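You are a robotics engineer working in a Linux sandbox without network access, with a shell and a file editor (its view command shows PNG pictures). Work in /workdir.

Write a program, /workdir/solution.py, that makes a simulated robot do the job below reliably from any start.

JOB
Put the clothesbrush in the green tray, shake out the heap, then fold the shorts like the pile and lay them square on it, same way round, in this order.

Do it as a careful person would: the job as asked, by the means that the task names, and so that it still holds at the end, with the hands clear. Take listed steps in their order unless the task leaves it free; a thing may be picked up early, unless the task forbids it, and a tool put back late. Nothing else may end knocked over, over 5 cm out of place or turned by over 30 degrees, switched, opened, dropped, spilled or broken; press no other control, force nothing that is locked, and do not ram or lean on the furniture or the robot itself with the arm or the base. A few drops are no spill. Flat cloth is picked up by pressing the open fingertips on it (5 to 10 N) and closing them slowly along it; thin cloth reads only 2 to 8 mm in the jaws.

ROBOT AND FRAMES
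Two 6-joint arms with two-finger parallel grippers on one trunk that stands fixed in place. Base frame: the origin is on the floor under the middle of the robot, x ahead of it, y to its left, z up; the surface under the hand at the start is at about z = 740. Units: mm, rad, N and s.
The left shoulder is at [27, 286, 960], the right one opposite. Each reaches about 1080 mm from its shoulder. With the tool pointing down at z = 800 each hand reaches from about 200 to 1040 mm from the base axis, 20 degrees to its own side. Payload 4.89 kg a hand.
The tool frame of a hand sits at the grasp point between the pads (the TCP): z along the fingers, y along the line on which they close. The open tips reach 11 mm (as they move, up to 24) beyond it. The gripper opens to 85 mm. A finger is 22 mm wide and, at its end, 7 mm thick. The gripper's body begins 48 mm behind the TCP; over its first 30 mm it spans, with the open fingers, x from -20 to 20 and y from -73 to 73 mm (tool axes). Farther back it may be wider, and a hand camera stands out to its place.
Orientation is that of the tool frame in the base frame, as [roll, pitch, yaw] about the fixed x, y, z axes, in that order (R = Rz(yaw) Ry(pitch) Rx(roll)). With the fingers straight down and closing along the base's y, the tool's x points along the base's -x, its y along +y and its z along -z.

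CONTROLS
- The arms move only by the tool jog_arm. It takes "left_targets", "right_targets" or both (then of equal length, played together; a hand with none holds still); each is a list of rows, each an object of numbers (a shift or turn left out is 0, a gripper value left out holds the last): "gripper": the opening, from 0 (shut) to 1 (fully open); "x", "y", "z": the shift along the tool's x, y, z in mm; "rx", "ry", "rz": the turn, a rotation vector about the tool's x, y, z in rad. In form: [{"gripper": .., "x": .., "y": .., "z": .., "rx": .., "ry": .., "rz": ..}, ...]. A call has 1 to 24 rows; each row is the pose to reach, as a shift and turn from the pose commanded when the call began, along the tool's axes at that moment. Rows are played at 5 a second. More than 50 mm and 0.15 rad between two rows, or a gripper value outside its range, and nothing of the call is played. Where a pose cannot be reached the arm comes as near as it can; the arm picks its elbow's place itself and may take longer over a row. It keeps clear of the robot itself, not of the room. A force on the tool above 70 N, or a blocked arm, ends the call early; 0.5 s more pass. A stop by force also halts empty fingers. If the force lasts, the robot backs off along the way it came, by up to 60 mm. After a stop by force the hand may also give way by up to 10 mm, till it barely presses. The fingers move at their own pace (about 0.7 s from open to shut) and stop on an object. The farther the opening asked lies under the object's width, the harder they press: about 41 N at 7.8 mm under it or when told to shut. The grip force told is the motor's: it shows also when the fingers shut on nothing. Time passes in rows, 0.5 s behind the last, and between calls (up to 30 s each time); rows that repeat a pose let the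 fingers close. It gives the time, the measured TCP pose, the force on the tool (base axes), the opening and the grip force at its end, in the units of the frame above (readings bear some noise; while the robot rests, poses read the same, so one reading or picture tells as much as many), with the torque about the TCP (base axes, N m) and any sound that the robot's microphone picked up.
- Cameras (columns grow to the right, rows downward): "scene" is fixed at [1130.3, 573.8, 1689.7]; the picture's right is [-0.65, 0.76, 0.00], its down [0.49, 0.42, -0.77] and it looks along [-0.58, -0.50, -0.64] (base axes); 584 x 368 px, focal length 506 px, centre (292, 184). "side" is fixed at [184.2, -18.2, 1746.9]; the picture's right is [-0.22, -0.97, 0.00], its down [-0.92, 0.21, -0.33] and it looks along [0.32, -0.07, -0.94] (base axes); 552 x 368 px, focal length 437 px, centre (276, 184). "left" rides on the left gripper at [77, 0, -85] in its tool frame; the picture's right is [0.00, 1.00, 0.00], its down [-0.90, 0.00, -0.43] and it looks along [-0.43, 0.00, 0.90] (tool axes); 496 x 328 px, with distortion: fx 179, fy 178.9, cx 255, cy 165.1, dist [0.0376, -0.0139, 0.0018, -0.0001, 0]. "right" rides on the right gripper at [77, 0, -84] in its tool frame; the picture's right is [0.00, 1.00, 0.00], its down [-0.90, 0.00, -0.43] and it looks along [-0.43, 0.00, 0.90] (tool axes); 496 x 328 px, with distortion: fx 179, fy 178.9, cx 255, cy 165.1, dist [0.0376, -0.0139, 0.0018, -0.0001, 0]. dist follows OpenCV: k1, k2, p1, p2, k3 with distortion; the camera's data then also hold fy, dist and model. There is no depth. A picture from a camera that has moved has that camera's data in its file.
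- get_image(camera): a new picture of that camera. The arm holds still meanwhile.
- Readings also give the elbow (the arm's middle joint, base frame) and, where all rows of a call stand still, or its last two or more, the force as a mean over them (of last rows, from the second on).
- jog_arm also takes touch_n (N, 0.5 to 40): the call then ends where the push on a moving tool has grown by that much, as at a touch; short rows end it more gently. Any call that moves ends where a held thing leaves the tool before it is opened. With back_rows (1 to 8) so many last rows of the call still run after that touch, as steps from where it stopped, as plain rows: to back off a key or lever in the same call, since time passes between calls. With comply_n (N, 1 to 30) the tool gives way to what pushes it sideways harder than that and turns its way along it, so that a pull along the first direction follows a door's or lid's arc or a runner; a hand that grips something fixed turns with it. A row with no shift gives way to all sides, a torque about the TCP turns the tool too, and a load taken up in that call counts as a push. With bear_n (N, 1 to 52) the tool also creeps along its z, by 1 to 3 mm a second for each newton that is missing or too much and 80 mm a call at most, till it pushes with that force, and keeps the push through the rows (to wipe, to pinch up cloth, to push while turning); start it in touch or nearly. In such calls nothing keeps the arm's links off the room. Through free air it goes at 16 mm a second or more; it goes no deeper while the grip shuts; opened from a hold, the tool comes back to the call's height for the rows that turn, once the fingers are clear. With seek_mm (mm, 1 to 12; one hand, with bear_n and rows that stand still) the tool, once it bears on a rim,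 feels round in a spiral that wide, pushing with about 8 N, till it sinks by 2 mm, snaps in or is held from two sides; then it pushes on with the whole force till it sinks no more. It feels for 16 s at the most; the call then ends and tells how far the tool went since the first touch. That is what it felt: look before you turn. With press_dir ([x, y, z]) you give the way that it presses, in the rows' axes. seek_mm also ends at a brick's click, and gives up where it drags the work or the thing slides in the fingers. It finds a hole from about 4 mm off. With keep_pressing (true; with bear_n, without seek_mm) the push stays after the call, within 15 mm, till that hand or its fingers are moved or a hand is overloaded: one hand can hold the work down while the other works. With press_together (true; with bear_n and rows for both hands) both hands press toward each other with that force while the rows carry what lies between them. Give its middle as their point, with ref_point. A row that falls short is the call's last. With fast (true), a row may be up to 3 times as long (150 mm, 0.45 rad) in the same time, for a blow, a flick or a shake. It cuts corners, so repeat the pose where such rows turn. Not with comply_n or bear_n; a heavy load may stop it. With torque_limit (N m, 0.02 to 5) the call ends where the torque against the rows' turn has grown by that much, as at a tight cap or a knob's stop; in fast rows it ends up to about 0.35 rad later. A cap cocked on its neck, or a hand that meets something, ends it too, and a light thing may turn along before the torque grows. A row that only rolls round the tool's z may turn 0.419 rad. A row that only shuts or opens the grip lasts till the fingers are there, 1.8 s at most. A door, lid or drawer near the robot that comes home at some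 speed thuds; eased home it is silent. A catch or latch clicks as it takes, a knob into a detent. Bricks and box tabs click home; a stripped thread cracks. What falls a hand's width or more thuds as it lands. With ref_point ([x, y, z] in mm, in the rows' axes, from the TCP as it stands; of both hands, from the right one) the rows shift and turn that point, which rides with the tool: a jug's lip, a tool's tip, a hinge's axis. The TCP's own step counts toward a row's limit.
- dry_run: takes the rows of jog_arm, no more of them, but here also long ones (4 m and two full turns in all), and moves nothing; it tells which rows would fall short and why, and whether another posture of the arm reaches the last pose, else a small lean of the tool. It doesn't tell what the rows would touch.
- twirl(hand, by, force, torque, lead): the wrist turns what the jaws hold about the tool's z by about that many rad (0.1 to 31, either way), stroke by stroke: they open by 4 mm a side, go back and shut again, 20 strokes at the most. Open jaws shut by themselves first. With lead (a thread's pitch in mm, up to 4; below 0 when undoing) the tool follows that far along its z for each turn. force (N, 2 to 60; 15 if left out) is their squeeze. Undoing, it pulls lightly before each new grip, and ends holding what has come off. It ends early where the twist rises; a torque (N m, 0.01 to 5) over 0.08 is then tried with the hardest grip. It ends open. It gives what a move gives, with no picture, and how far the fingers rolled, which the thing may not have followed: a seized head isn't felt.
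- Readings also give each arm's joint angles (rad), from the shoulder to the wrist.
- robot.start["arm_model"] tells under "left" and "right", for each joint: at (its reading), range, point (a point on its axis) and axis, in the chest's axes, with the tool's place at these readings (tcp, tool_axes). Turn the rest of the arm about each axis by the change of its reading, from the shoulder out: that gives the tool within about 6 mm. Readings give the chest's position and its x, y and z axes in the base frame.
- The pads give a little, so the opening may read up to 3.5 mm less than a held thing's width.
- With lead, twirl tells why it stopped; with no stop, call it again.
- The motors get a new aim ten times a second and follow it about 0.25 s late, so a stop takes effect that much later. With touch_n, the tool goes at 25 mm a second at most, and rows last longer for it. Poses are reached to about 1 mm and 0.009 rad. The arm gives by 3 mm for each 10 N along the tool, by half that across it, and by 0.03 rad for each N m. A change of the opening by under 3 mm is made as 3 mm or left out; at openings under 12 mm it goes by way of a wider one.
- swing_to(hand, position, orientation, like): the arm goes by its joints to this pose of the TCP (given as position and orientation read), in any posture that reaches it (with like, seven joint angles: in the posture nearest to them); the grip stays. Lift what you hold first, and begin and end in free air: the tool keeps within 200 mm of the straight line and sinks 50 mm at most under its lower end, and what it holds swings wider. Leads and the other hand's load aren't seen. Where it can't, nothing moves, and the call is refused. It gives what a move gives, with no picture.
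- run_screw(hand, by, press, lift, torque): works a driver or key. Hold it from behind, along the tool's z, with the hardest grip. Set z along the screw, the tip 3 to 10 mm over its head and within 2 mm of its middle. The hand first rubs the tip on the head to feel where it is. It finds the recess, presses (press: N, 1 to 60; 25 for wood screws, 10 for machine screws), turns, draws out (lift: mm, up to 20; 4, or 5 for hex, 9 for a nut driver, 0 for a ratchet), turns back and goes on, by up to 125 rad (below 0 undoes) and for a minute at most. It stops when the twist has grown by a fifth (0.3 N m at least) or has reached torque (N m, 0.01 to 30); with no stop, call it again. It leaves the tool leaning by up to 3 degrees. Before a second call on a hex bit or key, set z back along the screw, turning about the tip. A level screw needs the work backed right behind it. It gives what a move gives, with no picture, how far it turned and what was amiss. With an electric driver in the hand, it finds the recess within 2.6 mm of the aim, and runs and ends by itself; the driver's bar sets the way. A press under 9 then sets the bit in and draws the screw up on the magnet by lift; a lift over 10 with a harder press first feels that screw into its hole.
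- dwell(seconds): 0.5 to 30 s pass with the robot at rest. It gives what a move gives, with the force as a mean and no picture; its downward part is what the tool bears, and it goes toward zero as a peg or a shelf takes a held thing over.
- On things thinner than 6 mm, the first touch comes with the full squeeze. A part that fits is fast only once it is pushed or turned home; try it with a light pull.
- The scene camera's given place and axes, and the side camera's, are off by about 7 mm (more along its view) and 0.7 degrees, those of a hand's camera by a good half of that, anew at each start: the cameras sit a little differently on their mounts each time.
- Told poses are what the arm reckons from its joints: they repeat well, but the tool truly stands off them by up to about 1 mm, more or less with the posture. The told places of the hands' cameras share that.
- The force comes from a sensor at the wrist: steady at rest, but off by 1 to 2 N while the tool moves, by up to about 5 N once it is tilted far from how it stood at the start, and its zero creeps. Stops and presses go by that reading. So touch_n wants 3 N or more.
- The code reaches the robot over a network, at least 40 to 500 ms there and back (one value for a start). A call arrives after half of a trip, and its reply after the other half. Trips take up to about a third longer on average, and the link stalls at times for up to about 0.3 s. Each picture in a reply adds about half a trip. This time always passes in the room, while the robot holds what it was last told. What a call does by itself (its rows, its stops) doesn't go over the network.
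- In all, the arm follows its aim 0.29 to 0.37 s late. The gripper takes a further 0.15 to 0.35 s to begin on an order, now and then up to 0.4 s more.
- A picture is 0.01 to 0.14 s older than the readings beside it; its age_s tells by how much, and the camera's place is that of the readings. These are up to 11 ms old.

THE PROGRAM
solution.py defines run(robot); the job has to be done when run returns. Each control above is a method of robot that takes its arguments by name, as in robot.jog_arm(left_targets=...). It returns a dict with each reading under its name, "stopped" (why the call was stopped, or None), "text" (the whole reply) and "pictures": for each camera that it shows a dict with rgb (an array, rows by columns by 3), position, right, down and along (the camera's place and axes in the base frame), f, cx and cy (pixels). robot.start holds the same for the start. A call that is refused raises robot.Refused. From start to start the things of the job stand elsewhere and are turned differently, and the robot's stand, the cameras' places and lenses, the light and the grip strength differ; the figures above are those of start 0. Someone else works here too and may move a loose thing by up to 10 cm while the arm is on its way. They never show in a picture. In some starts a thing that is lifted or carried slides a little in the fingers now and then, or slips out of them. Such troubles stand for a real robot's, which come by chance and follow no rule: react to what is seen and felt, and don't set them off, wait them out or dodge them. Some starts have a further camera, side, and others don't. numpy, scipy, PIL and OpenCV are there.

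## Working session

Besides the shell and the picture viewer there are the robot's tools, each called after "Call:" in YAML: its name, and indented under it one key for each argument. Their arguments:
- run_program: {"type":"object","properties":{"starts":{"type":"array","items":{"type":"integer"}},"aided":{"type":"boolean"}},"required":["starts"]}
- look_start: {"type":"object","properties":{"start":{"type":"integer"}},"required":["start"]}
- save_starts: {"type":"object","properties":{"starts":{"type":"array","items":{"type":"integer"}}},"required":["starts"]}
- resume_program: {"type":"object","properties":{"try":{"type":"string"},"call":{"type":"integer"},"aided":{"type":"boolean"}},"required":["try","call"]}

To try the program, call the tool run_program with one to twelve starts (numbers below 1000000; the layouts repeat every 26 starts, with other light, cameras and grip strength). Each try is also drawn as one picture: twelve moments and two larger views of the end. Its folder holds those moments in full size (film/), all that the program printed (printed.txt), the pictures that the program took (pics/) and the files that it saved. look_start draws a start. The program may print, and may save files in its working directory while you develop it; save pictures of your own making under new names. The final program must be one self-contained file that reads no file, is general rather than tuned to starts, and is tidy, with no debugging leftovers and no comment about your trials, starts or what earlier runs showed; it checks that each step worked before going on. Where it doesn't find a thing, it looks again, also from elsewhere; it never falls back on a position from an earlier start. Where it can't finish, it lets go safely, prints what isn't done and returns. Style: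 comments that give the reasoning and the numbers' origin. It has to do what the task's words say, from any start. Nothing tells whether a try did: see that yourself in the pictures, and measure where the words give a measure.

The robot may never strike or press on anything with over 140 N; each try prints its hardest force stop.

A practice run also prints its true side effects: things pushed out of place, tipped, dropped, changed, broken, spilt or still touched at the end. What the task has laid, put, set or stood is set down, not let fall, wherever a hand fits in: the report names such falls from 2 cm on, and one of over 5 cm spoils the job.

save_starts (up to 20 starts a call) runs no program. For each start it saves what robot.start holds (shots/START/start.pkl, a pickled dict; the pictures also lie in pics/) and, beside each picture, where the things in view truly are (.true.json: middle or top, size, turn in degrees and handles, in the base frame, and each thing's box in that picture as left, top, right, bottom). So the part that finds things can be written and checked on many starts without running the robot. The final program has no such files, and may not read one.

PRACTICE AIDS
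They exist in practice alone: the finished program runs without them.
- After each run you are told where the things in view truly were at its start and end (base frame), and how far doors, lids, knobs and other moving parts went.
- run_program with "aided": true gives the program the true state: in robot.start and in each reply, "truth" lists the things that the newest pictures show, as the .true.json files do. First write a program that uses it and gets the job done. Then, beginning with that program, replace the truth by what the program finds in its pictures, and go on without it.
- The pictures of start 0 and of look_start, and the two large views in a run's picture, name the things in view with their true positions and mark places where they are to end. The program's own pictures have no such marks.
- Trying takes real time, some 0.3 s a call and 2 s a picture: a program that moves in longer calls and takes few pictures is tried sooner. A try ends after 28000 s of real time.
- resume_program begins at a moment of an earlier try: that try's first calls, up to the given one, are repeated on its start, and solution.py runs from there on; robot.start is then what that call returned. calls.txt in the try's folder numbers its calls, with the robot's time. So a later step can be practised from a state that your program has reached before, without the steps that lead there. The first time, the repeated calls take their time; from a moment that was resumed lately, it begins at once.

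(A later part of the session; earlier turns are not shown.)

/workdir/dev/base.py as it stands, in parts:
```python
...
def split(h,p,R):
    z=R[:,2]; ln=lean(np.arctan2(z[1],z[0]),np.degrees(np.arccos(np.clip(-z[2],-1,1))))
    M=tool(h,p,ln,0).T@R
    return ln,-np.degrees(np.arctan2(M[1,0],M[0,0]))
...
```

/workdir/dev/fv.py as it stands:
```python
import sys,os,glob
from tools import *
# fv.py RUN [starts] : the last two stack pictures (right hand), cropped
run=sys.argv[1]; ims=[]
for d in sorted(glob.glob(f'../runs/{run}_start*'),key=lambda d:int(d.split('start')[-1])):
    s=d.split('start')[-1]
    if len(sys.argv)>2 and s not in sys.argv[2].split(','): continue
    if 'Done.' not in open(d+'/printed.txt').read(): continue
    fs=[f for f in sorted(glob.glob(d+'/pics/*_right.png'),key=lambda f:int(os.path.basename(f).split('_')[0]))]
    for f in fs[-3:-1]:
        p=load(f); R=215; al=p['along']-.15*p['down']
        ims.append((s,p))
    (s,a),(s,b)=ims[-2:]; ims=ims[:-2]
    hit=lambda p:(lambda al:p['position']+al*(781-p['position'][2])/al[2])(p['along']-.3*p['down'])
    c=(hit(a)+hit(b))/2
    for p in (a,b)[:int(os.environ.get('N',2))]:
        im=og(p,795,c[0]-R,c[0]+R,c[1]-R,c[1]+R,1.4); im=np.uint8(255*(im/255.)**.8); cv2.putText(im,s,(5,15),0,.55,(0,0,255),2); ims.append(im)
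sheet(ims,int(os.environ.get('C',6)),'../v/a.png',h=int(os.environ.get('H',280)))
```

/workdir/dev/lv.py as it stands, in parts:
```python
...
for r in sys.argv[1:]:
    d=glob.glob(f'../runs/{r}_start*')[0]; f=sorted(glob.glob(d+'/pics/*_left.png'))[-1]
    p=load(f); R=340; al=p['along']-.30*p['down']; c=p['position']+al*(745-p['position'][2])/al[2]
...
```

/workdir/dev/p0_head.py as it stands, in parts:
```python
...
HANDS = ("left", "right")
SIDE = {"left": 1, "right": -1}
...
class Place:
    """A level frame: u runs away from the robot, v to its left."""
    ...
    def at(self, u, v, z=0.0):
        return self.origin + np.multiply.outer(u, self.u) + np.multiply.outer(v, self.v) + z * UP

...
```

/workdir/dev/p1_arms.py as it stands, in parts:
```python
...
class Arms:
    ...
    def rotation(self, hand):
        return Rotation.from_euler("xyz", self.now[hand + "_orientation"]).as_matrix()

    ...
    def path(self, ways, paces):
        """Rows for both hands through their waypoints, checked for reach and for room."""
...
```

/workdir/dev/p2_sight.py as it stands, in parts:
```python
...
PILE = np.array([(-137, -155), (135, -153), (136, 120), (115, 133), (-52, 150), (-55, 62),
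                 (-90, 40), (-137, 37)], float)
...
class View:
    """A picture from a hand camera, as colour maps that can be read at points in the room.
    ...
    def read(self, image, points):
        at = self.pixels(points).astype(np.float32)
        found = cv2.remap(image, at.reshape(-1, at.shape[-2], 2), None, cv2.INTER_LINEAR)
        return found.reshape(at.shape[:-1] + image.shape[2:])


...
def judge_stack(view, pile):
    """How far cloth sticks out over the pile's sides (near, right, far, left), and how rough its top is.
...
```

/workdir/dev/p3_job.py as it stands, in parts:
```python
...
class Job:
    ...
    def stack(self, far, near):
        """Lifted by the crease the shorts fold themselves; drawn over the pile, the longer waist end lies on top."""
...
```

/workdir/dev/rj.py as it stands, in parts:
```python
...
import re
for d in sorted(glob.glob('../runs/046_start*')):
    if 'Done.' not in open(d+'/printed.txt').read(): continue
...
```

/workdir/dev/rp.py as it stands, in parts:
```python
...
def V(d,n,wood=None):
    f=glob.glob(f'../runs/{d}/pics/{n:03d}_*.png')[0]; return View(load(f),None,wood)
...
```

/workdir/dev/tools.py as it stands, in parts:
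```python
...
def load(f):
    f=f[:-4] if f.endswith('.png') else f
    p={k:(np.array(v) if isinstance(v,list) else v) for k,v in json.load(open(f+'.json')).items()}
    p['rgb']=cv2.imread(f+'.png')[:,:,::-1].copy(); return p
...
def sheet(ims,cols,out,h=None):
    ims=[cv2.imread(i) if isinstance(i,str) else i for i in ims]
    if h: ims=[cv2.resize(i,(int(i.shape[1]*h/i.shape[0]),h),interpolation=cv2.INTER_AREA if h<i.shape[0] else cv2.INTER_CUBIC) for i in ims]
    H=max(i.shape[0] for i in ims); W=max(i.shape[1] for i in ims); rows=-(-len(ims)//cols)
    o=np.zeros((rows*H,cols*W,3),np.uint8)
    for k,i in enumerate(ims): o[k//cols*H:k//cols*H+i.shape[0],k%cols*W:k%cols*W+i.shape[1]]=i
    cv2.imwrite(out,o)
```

```bash
cd /workdir/dev; cat rp.py; cat sv.py; cat ed.py; ls ../runs/046_start1058 ; cat ../runs/046_start1058/printed.txt | tail -30
```

```text
import sys,glob,os
from tools import load
exec(open('final_v1.txt').read())
def V(d,n,wood=None):
    f=glob.glob(f'../runs/{d}/pics/{n:03d}_*.png')[0]; return View(load(f),None,wood)
if __name__=='__main__':
    d='046_start1058'; print(sorted(os.listdir(f'../runs/{d}/pics'))[:16])
    w=V(d,3).wood; true=Place([695,-79],42)
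    for n,o in ((47,PILE),(156,PILE),(270,PILE_RIGHT),(303,PILE),(624,PILE_RIGHT),(758,PILE_RIGHT),(910,PILE),(1010,PILE_RIGHT)):
        p,s=find([V(d,n,w)],'cloth',o,PILE_Z-3,true.origin,120,true.angle+np.arange(-36,37,6)); print(n,true.local(p.origin).round(),round(p.angle,1),round(s,2))
    for a,b in ((287,289),(640,642),(774,776),(894,896),(1026,1028)):
        print([ (o.round(),round(r)) for o,r in (judge_stack(V(d,k,w),true) for k in (a,b))])
import sys,os,glob,json
from tools import *
# sv.py RUN_START : every picture of the table from the lookouts, in order (left: waist/half views, right: pile views)
r,s=sys.argv[1].split('_'); d=f'../runs/{r}_start{s}'; want=sys.argv[2]; ims=[]
fs=sorted(glob.glob(d+'/pics/*.png'),key=lambda f:int(os.path.basename(f).split('_')[0]))
for f in fs:
    n=os.path.basename(f)[:-4]
    if n.startswith('000') or 'scene' in n or 'side' in n: continue
    p=load(f); z=p['position'][2]
    if p['along'][2]>-.6: continue
    k=None
    if 'right' in n and 1130<z<1215: k='P'
    if 'left' in n and 1150<z<1215: k='C'
    if 'left' in n and 1225<z<1330: k='W'
    if k and k in want:
        im=cv2.imread(f)[:235,90:420]; im=np.uint8(255*(im/255.)**.8); cv2.putText(im,k+' '+n.split('_')[0]+' %.0f'%z,(5,15),0,.55,(0,0,255),2); ims.append(im)
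print(len(ims)); a=int(os.environ.get('A',0))
sheet(ims[a:a+int(os.environ.get('N',60))],int(os.environ.get('C',8)),'../v/a.png',h=int(os.environ.get('H',150)))
import re
class Ed:
    def __init__(s,f): s.f=f; s.s=open(f).read()
    def rep(s,a,b):
        assert s.s.count(a)==1,(s.s.count(a),a); s.s=s.s.replace(a,b)
    def meth(s,name,new):
        m=re.search(r'\n    def %s\(.*?(?=\n\n    def |\n\n    # ----|\n\n\ndef |\n\n\nclass |\Z)'%name,s.s,re.S); assert m,name
        s.s=s.s[:m.start()]+'\n'+new.strip('\n')+s.s[m.end():]
    def func(s,name,new):
        m=re.search(r'\ndef %s\(.*?(?=\n\n\n|\Z)'%name,s.s,re.S); assert m,name
        s.s=s.s[:m.start()]+'\n'+new.strip('\n')+s.s[m.end():]
    def save(s): open(s.f,'w').write(s.s)
calls.txt
film
film.png
pics
printed.txt
solution.py
Not done: the shorts do not lie neatly folded on the pile (the shorts do not lie square on the pile).
```

```bash
cd /workdir/dev; cat > r18.py <<'E'
from rp import *
from tools import og, sheet
d='046_start1058'; w=V(d,3).wood; true=Place([695,-79],42)
fs=sorted(glob.glob(f'../runs/{d}/pics/*_right.png'),key=lambda f:int(os.path.basename(f).split('_')[0]))
L=[(int(os.path.basename(f).split('_')[0]),load(f)) for f in fs]
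L=[(n,p) for n,p in L if 1130<p['position'][2]<1215 and p['along'][2]<-.6]
ims=[]
for (a,p),(b,q) in zip(L,L[1:]):
    if b-a<=3 and abs(p['position'][2]-q['position'][2])<15:
        r=[judge_stack(View(x,None,w),true) for x in (p,q)]
        print(a,b,[(o.astype(int).tolist(),round(k)) for o,k in r])
        for x in (p,q):
            pts=true.at(*np.mgrid[230:-230:-1.2,230:-230:-1.2],791)
            v=View(x,None,w); im=v.read(np.ascontiguousarray(x['rgb'][...,::-1]),pts); im=np.uint8(255*(im/255.)**.8)
            f=lambda u,v:(int((230-v)/1.2),int((230-u)/1.2))
            cv2.polylines(im,[np.int32([f(*c) for c in PILE])],True,(0,0,255),1)
            cv2.putText(im,str(a),(5,15),0,.55,(0,0,255),2); ims.append(im)
sheet(ims,4,'../v/a.png',h=380)
E
python3 r18.py
```

```text
287 289 [([0, 25, 3, -9], 39), ([0, 19, 3, -7], 25)]
640 642 [([0, 23, 9, -11], 51), ([-2, 13, 7, -5], 51)]
774 776 [([0, 17, 7, -15], 51), ([-2, 13, 7, -7], 53)]
894 896 [([-2, 9, 13, -11], 54), ([-2, 17, 15, 5], 56)]
1026 1028 [([-2, 11, 31, -7], 59), ([-8, 19, 31, -3], 55)]
```

View /workdir/v/a.png

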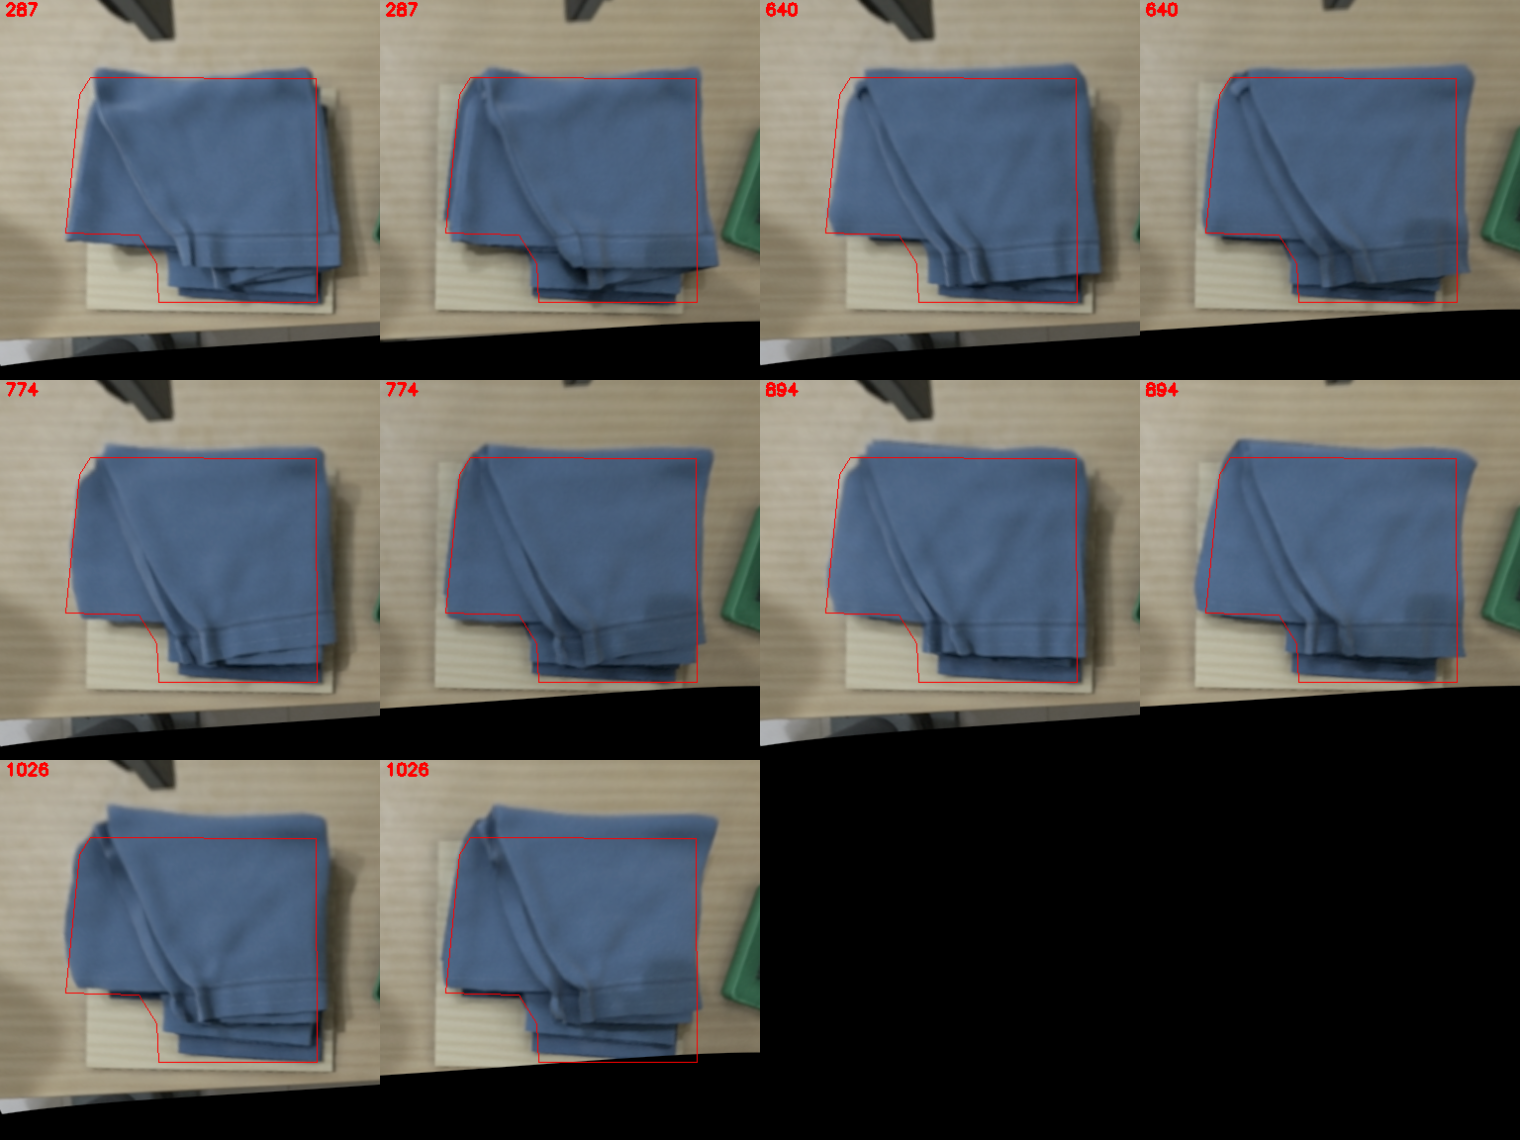

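```bash
cd /workdir/dev; C=6 H=200 N=36 python3 sv.py 046_1058 CW; cp ../v/a.png ../v/b.png; python3 fv.py 046
```

```text
30
```

View /workdir/v/b.png

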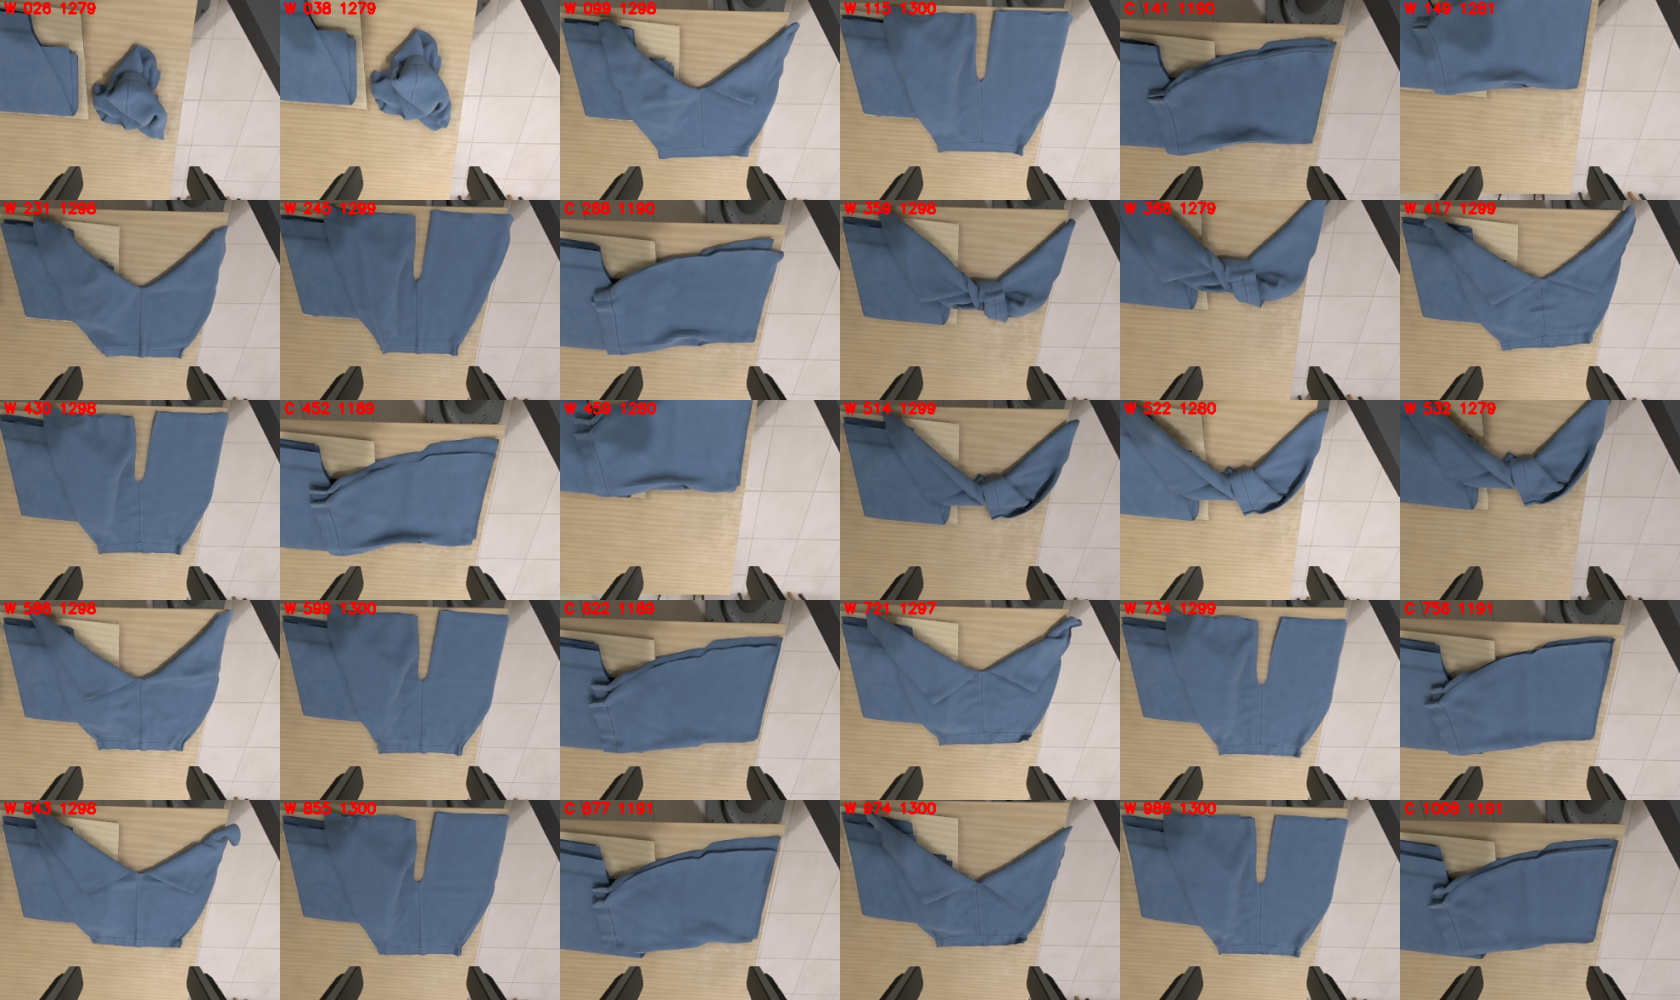

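View /workdir/v/a.png

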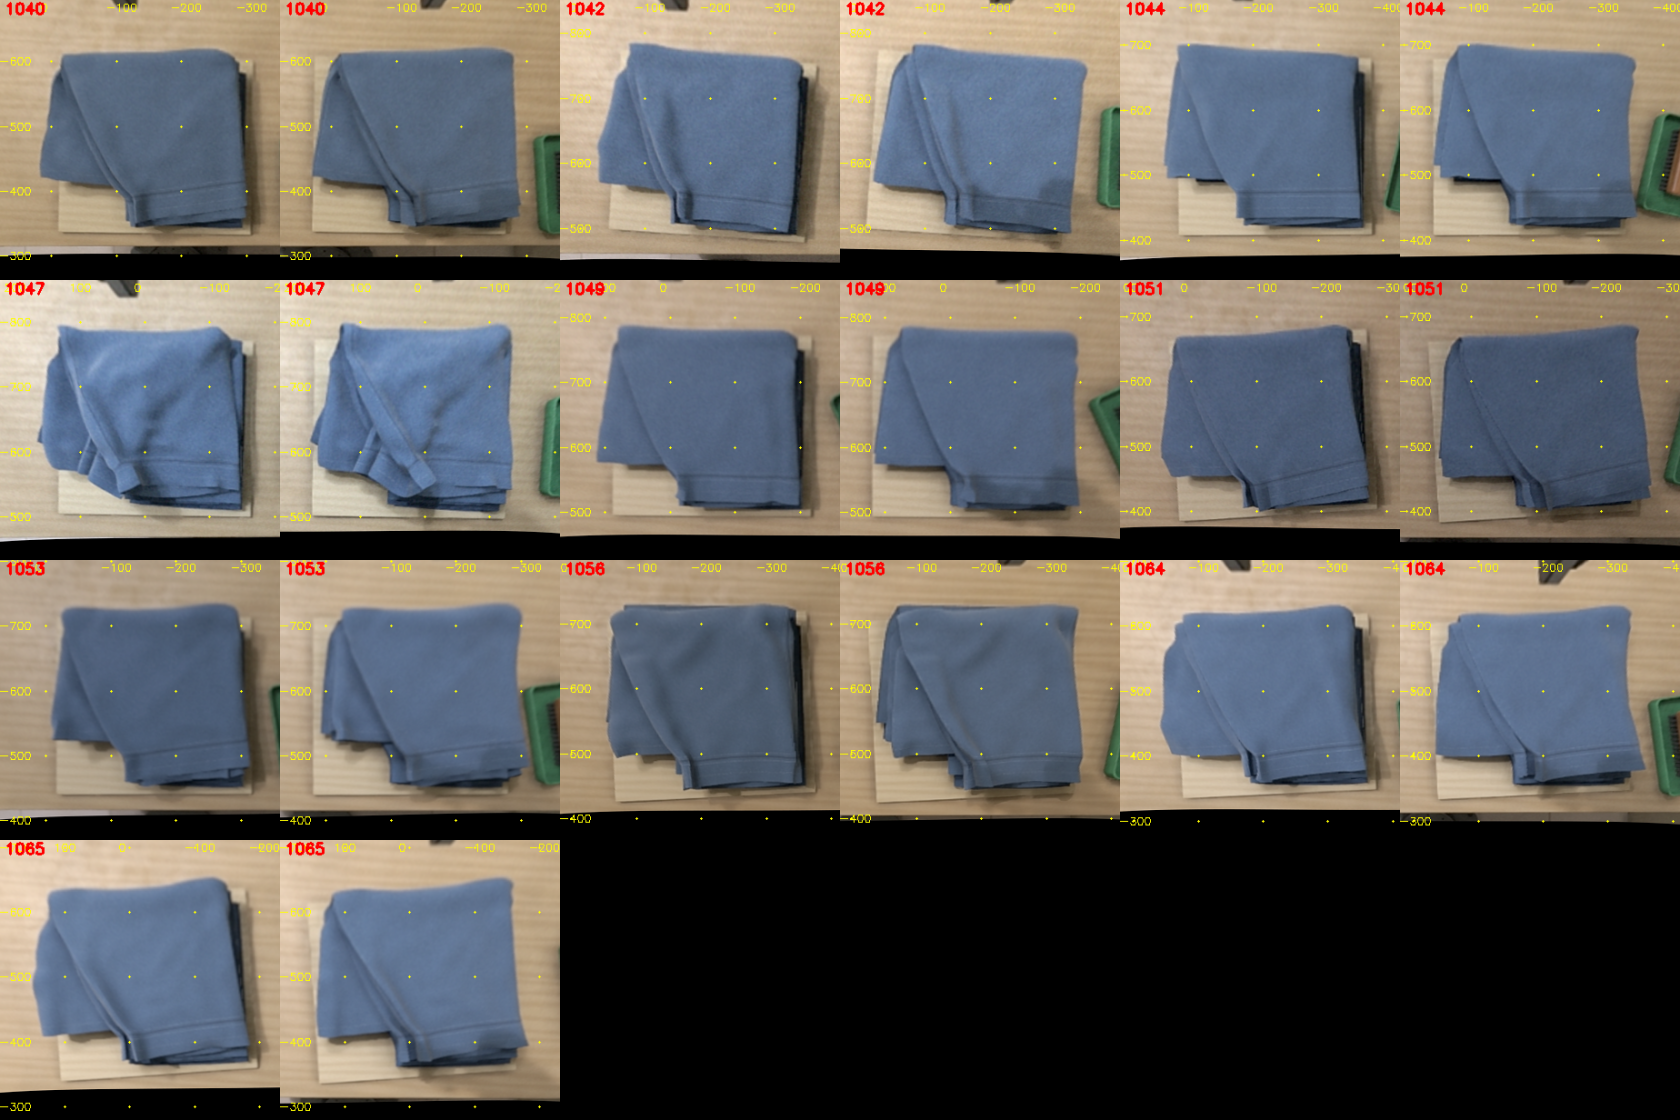

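```bash
cd /workdir/dev; cat >> fake_eyes.py <<'E'
if os.environ.get('T'):
    _lg=Job.let_go
    def let_go(s,hands,width):
        import inspect; f=inspect.stack()[1].function
        if f in ('stack','fold_lengthwise','spread'):
            P=s.pile if f=='stack' else s.table; o=[]
            for h in HANDS:
                z=s.arms.rotation(h)[:,2]; o.append('%s trail %3.0f lean %3.0f'%(h[0],np.degrees(np.arctan2(-z@P.u,-z[2])),np.degrees(np.arcsin(-SIDE[h]*z@P.v))))
            print('   %-16s'%f,*o,end=' |')
        _lg(s,hands,width)
    Job.let_go=let_go
E
T=1 timeout 550 python3 fake.py 18 7 0 2 4 9 11 13 16 24 25 17 10 20 | cut -c1-230
```

```text
   spread           l trail  -0 lean   5 r trail -22 lean   3 |   fold_lengthwise  l trail  40 lean   8 r trail  12 lean   4 |   stack            l trail  40 lean   8 r trail   6 lean  -4 |Done.
18 t=198 room=23 [array([433.,  14., 764.]), array([649., 192., 898.])] [] 
   spread           l trail  -6 lean   6 r trail  -2 lean   5 |   fold_lengthwise  l trail  40 lean   8 r trail  27 lean  17 |   stack            l trail  35 lean  10 r trail  35 lean  10 |Done.
7 t=198 room=52 [array([542., 290., 845.]), array([762., 233., 768.])] [] 
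   spread           l trail   0 lean   5 r trail   0 lean   5 |   fold_lengthwise  l trail  40 lean   8 r trail  40 lean   8 |   stack            l trail  40 lean   8 r trail  40 lean   8 |Done.
0 t=193 room=76 [array([ 725.,   -8., 1664.]), array([ 528.,   63., 1355.])] [] 
   spread           l trail   0 lean   5 r trail   0 lean   5 |   fold_lengthwise  l trail  40 lean   8 r trail  36 lean   9 |   stack            l trail  22 lean  20 r trail  40 lean   8 |Done.
2 t=196 room=98 [array([ 725.,   -8., 1664.]), array([ 528.,   63., 1326.])] [] 
   spread           l trail   0 lean   5 r trail   0 lean   5 |   fold_lengthwise  l trail  40 lean   8 r trail  40 lean   8 |   stack            l trail  37 lean  11 r trail  40 lean   8 |Done.
4 t=195 room=73 [array([384.,  36., 885.]), array([814.,  24., 879.])] [] 
   spread           l trail  -3 lean   6 r trail  -1 lean   5 |   fold_lengthwise  l trail  40 lean   8 r trail  30 lean  14 |   stack            l trail  31 lean  13 r trail  36 lean   9 |Done.
9 t=196 room=50 [array([541., 261., 845.]), array([762., 203., 770.])] [] 
   spread           l trail   0 lean   5 r trail   0 lean   5 |   fold_lengthwise  l trail  40 lean   8 r trail  40 lean   8 |   stack            l trail  40 lean   8 r trail  40 lean   8 |Done.
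11 t=193 room=111 [array([ 725.,   -8., 1664.]), array([ 528.,   63., 1107.])] [] 
   spread           l trail   0 lean   5 r trail   0 lean   5 |   fold_lengthwise  l trail  40 lean   8 r trail  40 lean   8 |   stack            l trail  37 lean  10 r trail  40 lean   8 |Done.
13 t=194 room=78 [array([ 725.,   -8., 1664.]), array([ 528.,   63., 1257.])] [] 
   spread           l trail   0 lean   5 r trail   0 lean   5 |   fold_lengthwise  l trail  40 lean   8 r trail  40 lean   8 |   stack            l trail  34 lean  13 r trail  40 lean   8 |Done.
16 t=195 room=76 [array([ 725.,   -8., 1664.]), array([ 528.,   63., 1239.])] [] 
   spread           l trail   0 lean   5 r trail   0 lean   5 |   fold_lengthwise  l trail  40 lean   8 r trail  40 lean   8 |   stack            l trail  40 lean   8 r trail  40 lean   8 |Done.
24 t=194 room=83 [array([ 725.,   -8., 1664.]), array([ 528.,   63., 1282.])] [] 
   spread           l trail   0 lean   5 r trail   0 lean   5 |   fold_lengthwise  l trail  40 lean   8 r trail  40 lean   8 |   stack            l trail  40 lean   8 r trail  40 lean   8 |Done.
25 t=195 room=86 [array([ 725.,   -8., 1664.]), array([ 528.,   63., 1342.])] [] 
   spread           l trail  -1 lean   5 r trail  -1 lean   5 |   fold_lengthwise  l trail  40 lean   8 r trail  30 lean  14 |   stack            l trail  35 lean  11 r trail  40 lean   8 |Done.
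17 t=196 room=46 [array([541., 252., 845.]), array([761., 194., 768.])] [] 
   spread           l trail   0 lean   5 r trail   0 lean   5 |   fold_lengthwise  l trail  40 lean   8 r trail  38 lean   9 |   stack            l trail  27 lean  19 r trail  40 lean   8 |Done.
10 t=196 room=79 [array([ 725.,   -8., 1664.]), array([ 528.,   63., 1264.])] [] 
   spread           l trail   0 lean   5 r trail  -0 lean   5 |   fold_lengthwise  l trail  40 lean   8 r trail  33 lean  12 |   stack            l trail  27 lean  16 r trail  40 lean   8 |Done.
20 t=196 room=67 [array([541., 195., 845.]), array([760., 137., 766.])] [] 
```

```bash
cd /workdir/dev; cat > cv.py <<'E'
import sys,os,glob
from tools import *
# cv.py RUN : all crease views, enlarged
ims=[]
for d in sorted(glob.glob(f'../runs/{sys.argv[1]}_start*')):
    for f in sorted(glob.glob(d+'/pics/*_left.png'),key=lambda f:int(os.path.basename(f).split('_')[0])):
        p=load(f); z=p['position'][2]
        if p['along'][2]<-.6 and 1150<z<1215 and not os.path.basename(f).startswith('000'):
            im=cv2.imread(f)[15:205,90:370]; im=np.uint8(255*(im/255.)**.8); im=cv2.resize(im,None,fx=1.5,fy=1.5,interpolation=cv2.INTER_CUBIC)
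            cv2.putText(im,d.split('start')[-1]+' '+os.path.basename(f)[:-9],(5,15),0,.55,(0,0,255),2); ims.append(im)
print(len(ims)); sheet(ims[:30],5,'../v/a.png',h=228)
E
python3 cv.py 046
```

```text
21
```

View /workdir/v/a.png

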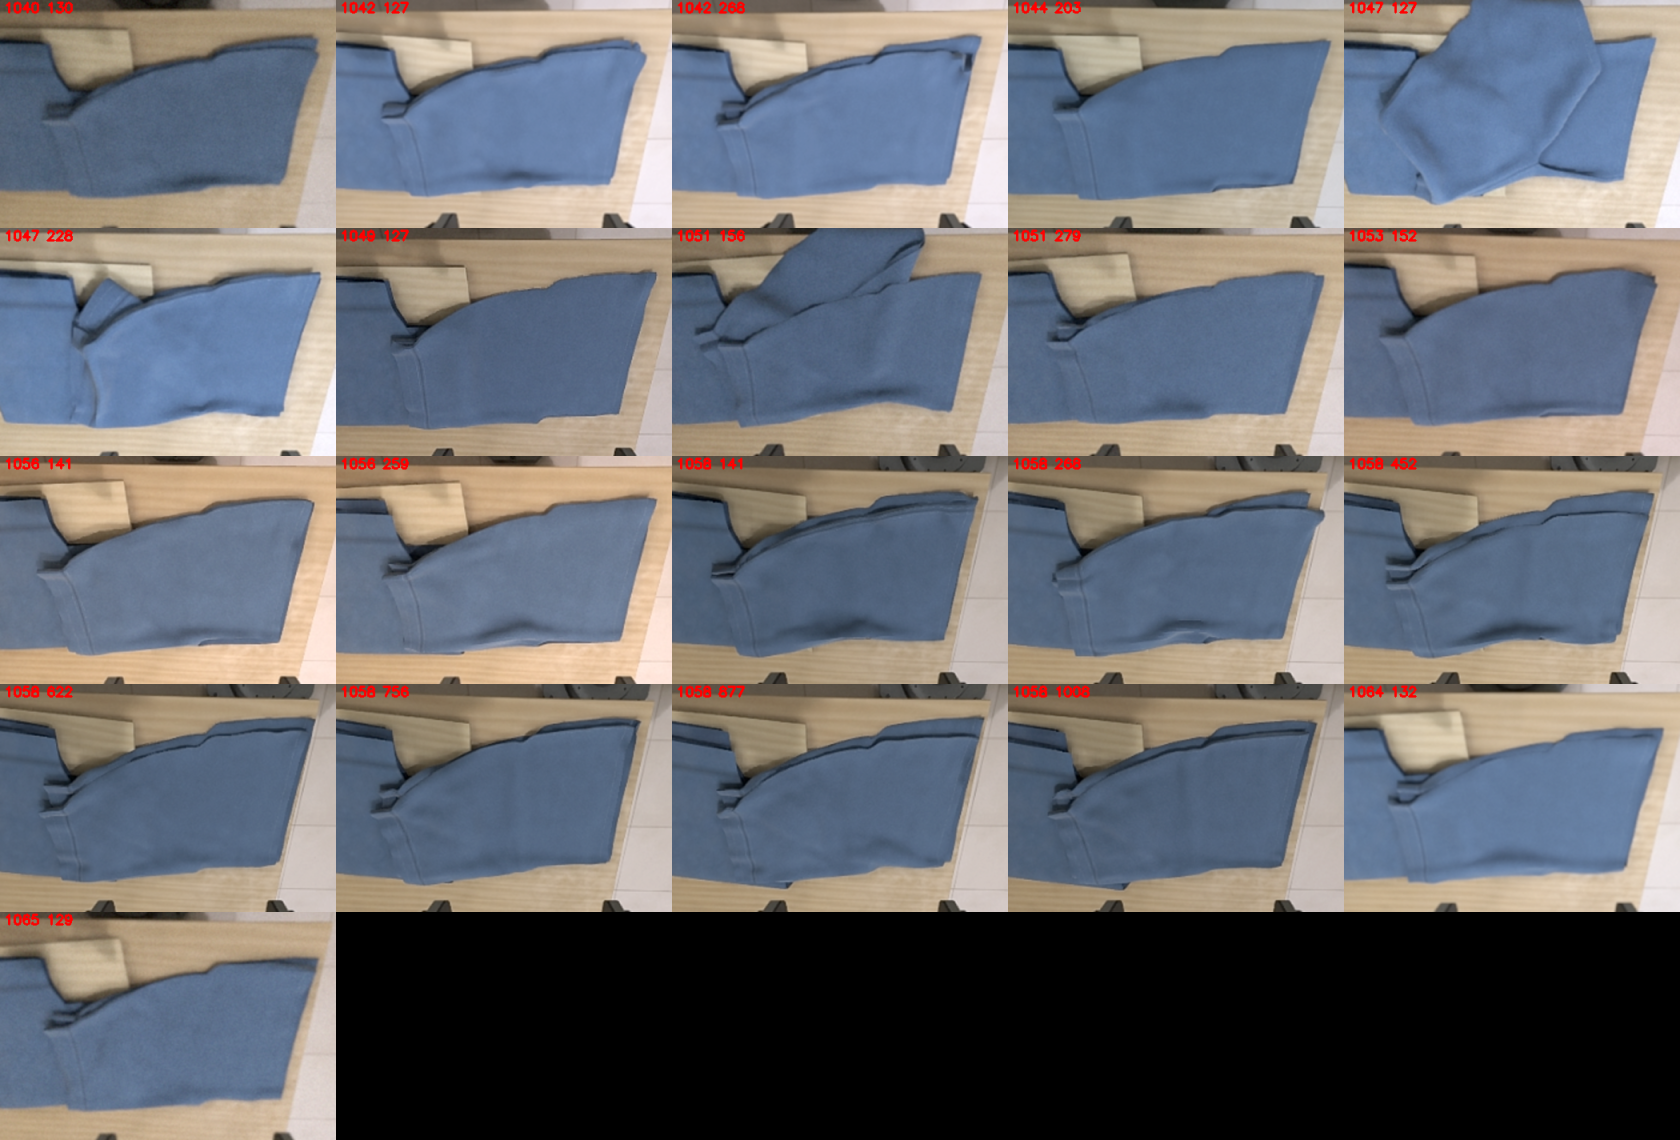

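```bash
cd /workdir/dev; cat tools.py | head -50; cat > fg.py <<'E'
import sys,os,glob
from tools import *
ims=[]
for d in sorted(glob.glob('../runs/046_start*')):
    f=sorted(glob.glob(d+'/pics/*_left.png'),key=lambda f:int(os.path.basename(f).split('_')[0]))[1]
    p=load(f); im=cv2.imread(f); print(d[-4:],p['f'],p['cx'],p['cy'],im.shape)
    cx,cy,F=p['cx'],p['cy'],p['f']
    M=np.array([[F/360,0,cx-F/360*300],[0,F/360,cy]])
    im=cv2.warpAffine(im,M,(600,330),flags=cv2.INTER_CUBIC|cv2.WARP_INVERSE_MAP); im=np.uint8(255*(im/255.)**.6)
    cv2.line(im,(300,0),(300,330),(0,0,255),1); cv2.putText(im,d[-4:],(5,15),0,.55,(0,0,255),2); ims.append(im)
sheet(ims,3,'../v/a.png',h=300)
E
python3 fg.py
```

```text
import json, numpy as np, cv2, glob, os
from sheet2 import ortho
def load(f):
    f=f[:-4] if f.endswith('.png') else f
    p={k:(np.array(v) if isinstance(v,list) else v) for k,v in json.load(open(f+'.json')).items()}
    p['rgb']=cv2.imread(f+'.png')[:,:,::-1].copy(); return p
def grid(im,x1,y1,s,step=100):
    im=im.copy()
    for x in range(int(x1//step*step),int(x1-im.shape[0]*s),-step):
        r=int((x1-x)/s); cv2.line(im,(0,r),(8,r),(0,255,255),1); cv2.putText(im,str(x),(10,r+4),0,.4,(0,255,255))
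        for y in range(int(y1//step*step),int(y1-im.shape[1]*s),-step):
            cv2.circle(im,(int((y1-y)/s),r),1,(0,255,255),-1)
    for y in range(int(y1//step*step),int(y1-im.shape[1]*s),-step):
        c=int((y1-y)/s); cv2.putText(im,str(y),(c-12,12),0,.4,(0,255,255))
    return im
def og(p,z,x0,x1,y0,y1,s,step=100): return grid(ortho(p,z,float(x0),x1,float(y0),y1,s),x1,y1,s,step)
def sheet(ims,cols,out,h=None):
    ims=[cv2.imread(i) if isinstance(i,str) else i for i in ims]
    if h: ims=[cv2.resize(i,(int(i.shape[1]*h/i.shape[0]),h),interpolation=cv2.INTER_AREA if h<i.shape[0] else cv2.INTER_CUBIC) for i in ims]
    H=max(i.shape[0] for i in ims); W=max(i.shape[1] for i in ims); rows=-(-len(ims)//cols)
    o=np.zeros((rows*H,cols*W,3),np.uint8)
    for k,i in enumerate(ims): o[k//cols*H:k//cols*H+i.shape[0],k%cols*W:k%cols*W+i.shape[1]]=i
    cv2.imwrite(out,o)
1040 179.0 255.0 165.1 (328, 496, 3)
1042 179.0 255.0 165.1 (328, 496, 3)
1044 179.0 255.0 165.1 (328, 496, 3)
1047 179.0 255.0 165.1 (328, 496, 3)
1049 179.0 255.0 165.1 (328, 496, 3)
1051 179.0 255.0 165.1 (328, 496, 3)
1053 179.0 255.0 165.1 (328, 496, 3)
1056 179.0 255.0 165.1 (328, 496, 3)
1058 179.0 255.0 165.1 (328, 496, 3)
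1059 179.0 255.0 165.1 (328, 496, 3)
1064 179.0 255.0 165.1 (328, 496, 3)
1065 179.0 255.0 165.1 (328, 496, 3)
```

View /workdir/v/a.png

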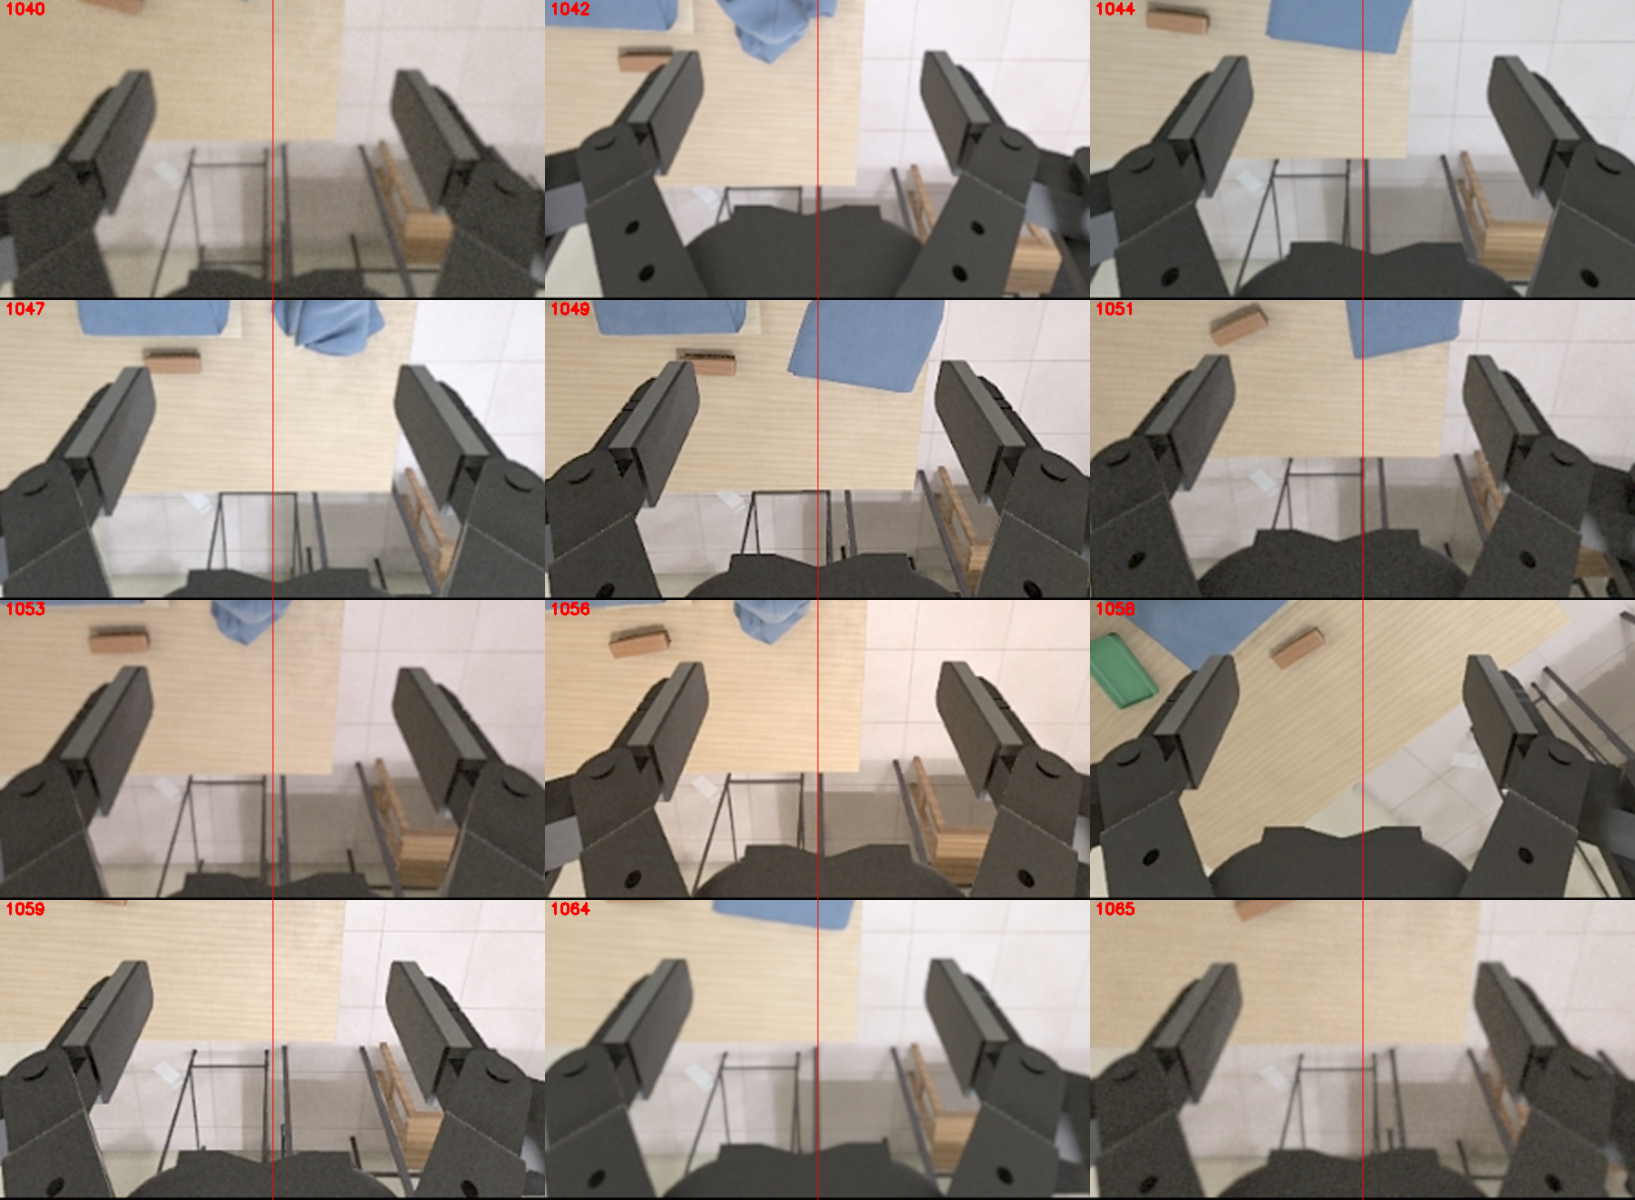

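```bash
cd /workdir/dev; cat stats.py | head -30; cat t_survey.py | head -40; ls ../runs | sed 's/_start.*//' | uniq -c | tail -22; cat ../runs/046_start1058/pics/002_left.json; ls ../runs/046_start1058/pics | head -8; head -12 ../runs/046_start1058/calls.txt | cut -c1-200
```

```text
import pickle,json,numpy as np,cv2,glob
from tools import *
exec(open('vis.py').read())
np.set_printoptions(precision=2,suppress=True,linewidth=200)
def truth(n):
    T={}
    for f in glob.glob(f'../shots/{n}/pics/*.true.json'):
        for t in json.load(open(f))['things']:
            if t['name'] not in T or t.get('centre',[0,0,0])[2]>T[t['name']].get('centre',[0,0,0])[2]: T[t['name']]=t
    return T
if __name__=='__main__':
  rows={}
  for n in list(range(26))+[37,63,89,115,141]:
    T=truth(n); B=T['plywood board']; y=np.radians(B['yaw']); V=np.array([np.cos(y),np.sin(y),0]); U=np.array([V[1],-V[0],0]); c=np.array(B['centre'])*[1,1,0]
    Z=np.array([0,0,1.])
    for cam in ('left','right','scene','side'):
        p=load(f'../shots/{n}/pics/000_{cam}'); im=cv2.GaussianBlur(p['rgb'].astype('f4'),(0,0),1)
        def col(pts):
            uv=project(p,pts); ok=(uv[:,0]>3)&(uv[:,0]<im.shape[1]-3)&(uv[:,1]>3)&(uv[:,1]<(195 if cam in('left','right') else 360))
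            if ok.sum()<.5*len(pts): return None
            return np.median(sample(p,im,np.array(pts)[ok]),0)+4
        g=np.array([(i,j) for i in (-1,0,1) for j in (-1,0,1)],float)
        wood=col([c+U*(300+60*i)+V*(-200+60*j)+740*Z for i,j in g])
        if wood is None: continue
        S={'wood':wood,'pile':col([c+U*40*i+V*(40*j-30)+781*Z for i,j in g]),'board':col([c+U*(-125+10*i)+V*(110+20*j)+749*Z for i,j in g]),
           'brush':col([np.array(T['clothesbrush']['centre'])*[1,1,0]+774*Z+5*i*U+5*j*V for i,j in g]),
           'floor':col([c+U*(200+40*i)+V*(680+30*j)+740*Z for i,j in g]),
           'gap':col([c+U*(-240+10*i)+V*(350+30*j)+740*Z for i,j in g]),
           'tray':col([np.array(T['green tray']['centre'])*[1,1,0]+744*Z+15*i*U+10*j*V for i,j in g]) if 'green tray' in T else None}
        for k,v in S.items():
import time,sys
from stats import truth
from tools import *
exec(open('p0_head.py').read()+open('p1_arms.py').read()+open('p2_sight.py').read())
ims=[]
for n in (0,2,11,17,21):
    d=f'../runs/010_start{n}/pics/'; T=truth(n); t0=time.time()
    vs=[View(load(d+'002_left')),View(load(d+'003_right'))]
    pile,s=find(vs,'cloth',PILE,PILE_Z-3,np.array([600,0,0.]),450,range(-72,73,6)); t1=time.time()
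    print(n,'pile',pile.origin.round(),round(pile.angle,1),round(s,2),T['folded blue shorts']['centre'],T['folded blue shorts']['yaw']-90)
    table,left=find_table(vs,pile); print(' table',table.origin.round(),table.angle,table.at(0,left).round()); t2=time.time()
    ok=lambda p:(lambda l:(l[...,0]>5)&(l[...,0]<790)&(l[...,1]<left-10)&(l[...,1]>left-1150))(table.local(p))
    for k,o,z,nm in (('tray',TRAY,TRAY_RIM_Z,'green tray'),('brush',BRUSH,BRUSH_TOP_Z-4,'clothesbrush')):
        p,s=find(vs,k,o,z,np.array([650,-100,0.]),600,range(-90,90,12),ok); print(' ',k,p.origin.round(),round(p.angle),round(s,2),T[nm]['centre'],T[nm]['yaw'])
    print(' time',t1-t0,t2-t1,time.time()-t2)
    try:
        v=View(load(d+'007_right'),wood=vs[1].wood); p,s=find([v],'brush',BRUSH,BRUSH_TOP_Z-2,p.origin,150,range(-90,90,12),ok); print('  close',p.origin.round(),round(p.angle),round(s,2))
    except Exception as e: print(e)
    if n in (0,11): ims+=[np.uint8(255*np.dstack([v.maps['cloth'],v.maps['wood'],v.maps['brush']])*(.5+.5*v.clear[...,None])) for v in vs+[v]]
sheet(ims,3,'../v/a.png')
import pickle
s=pickle.load(open('../shots/3/start.pkl','rb')); A=Arms(type('R',(),{'start':s}))
for h in HANDS: print(posture(h,A.position(h),A.rotation(h)),s[h+'_elbow'],np.degrees(s[h+'_joint angles']),A.pose(h))
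print(tool_down(180,20).round(2))
      1 025
     12 026
      1 027
      4 028
      8 029
      1 030
      1 031
      1 032
      1 033
      8 034
      1 035
      1 036
      1 037
      1 038
      1 039
      1 040
      8 041
      8 042
     12 043
     12 044
      4 045
     12 046
{"position": [493.1, 238.7, 1391.8], "right": [-0.0006, 1.0, -0.0014], "down": [0.9418, 0.0011, 0.3359], "along": [0.3359, -0.001, -0.9418], "f": 179.0, "cx": 255.0, "cy": 165.1, "fy": 178.9, "dist": [0.0376, -0.0139, 0.0018, -0.0001, 0], "model": "radial", "age_s": 0.091}000_left.json
000_left.png
000_right.json
000_right.png
000_scene.json
000_scene.png
000_side.json
000_side.png
1 1.9 s jog_arm
2 2.0 s get_image
3 2.2 s get_image
4 6.1 s jog_arm
5 6.2 s get_image
6 8.7 s jog_arm
7 8.8 s get_image
8 10.1 s jog_arm
9 10.2 s get_image
10 11.3 s jog_arm
11 14.3 s jog_arm
12 16.4 s jog_arm
```

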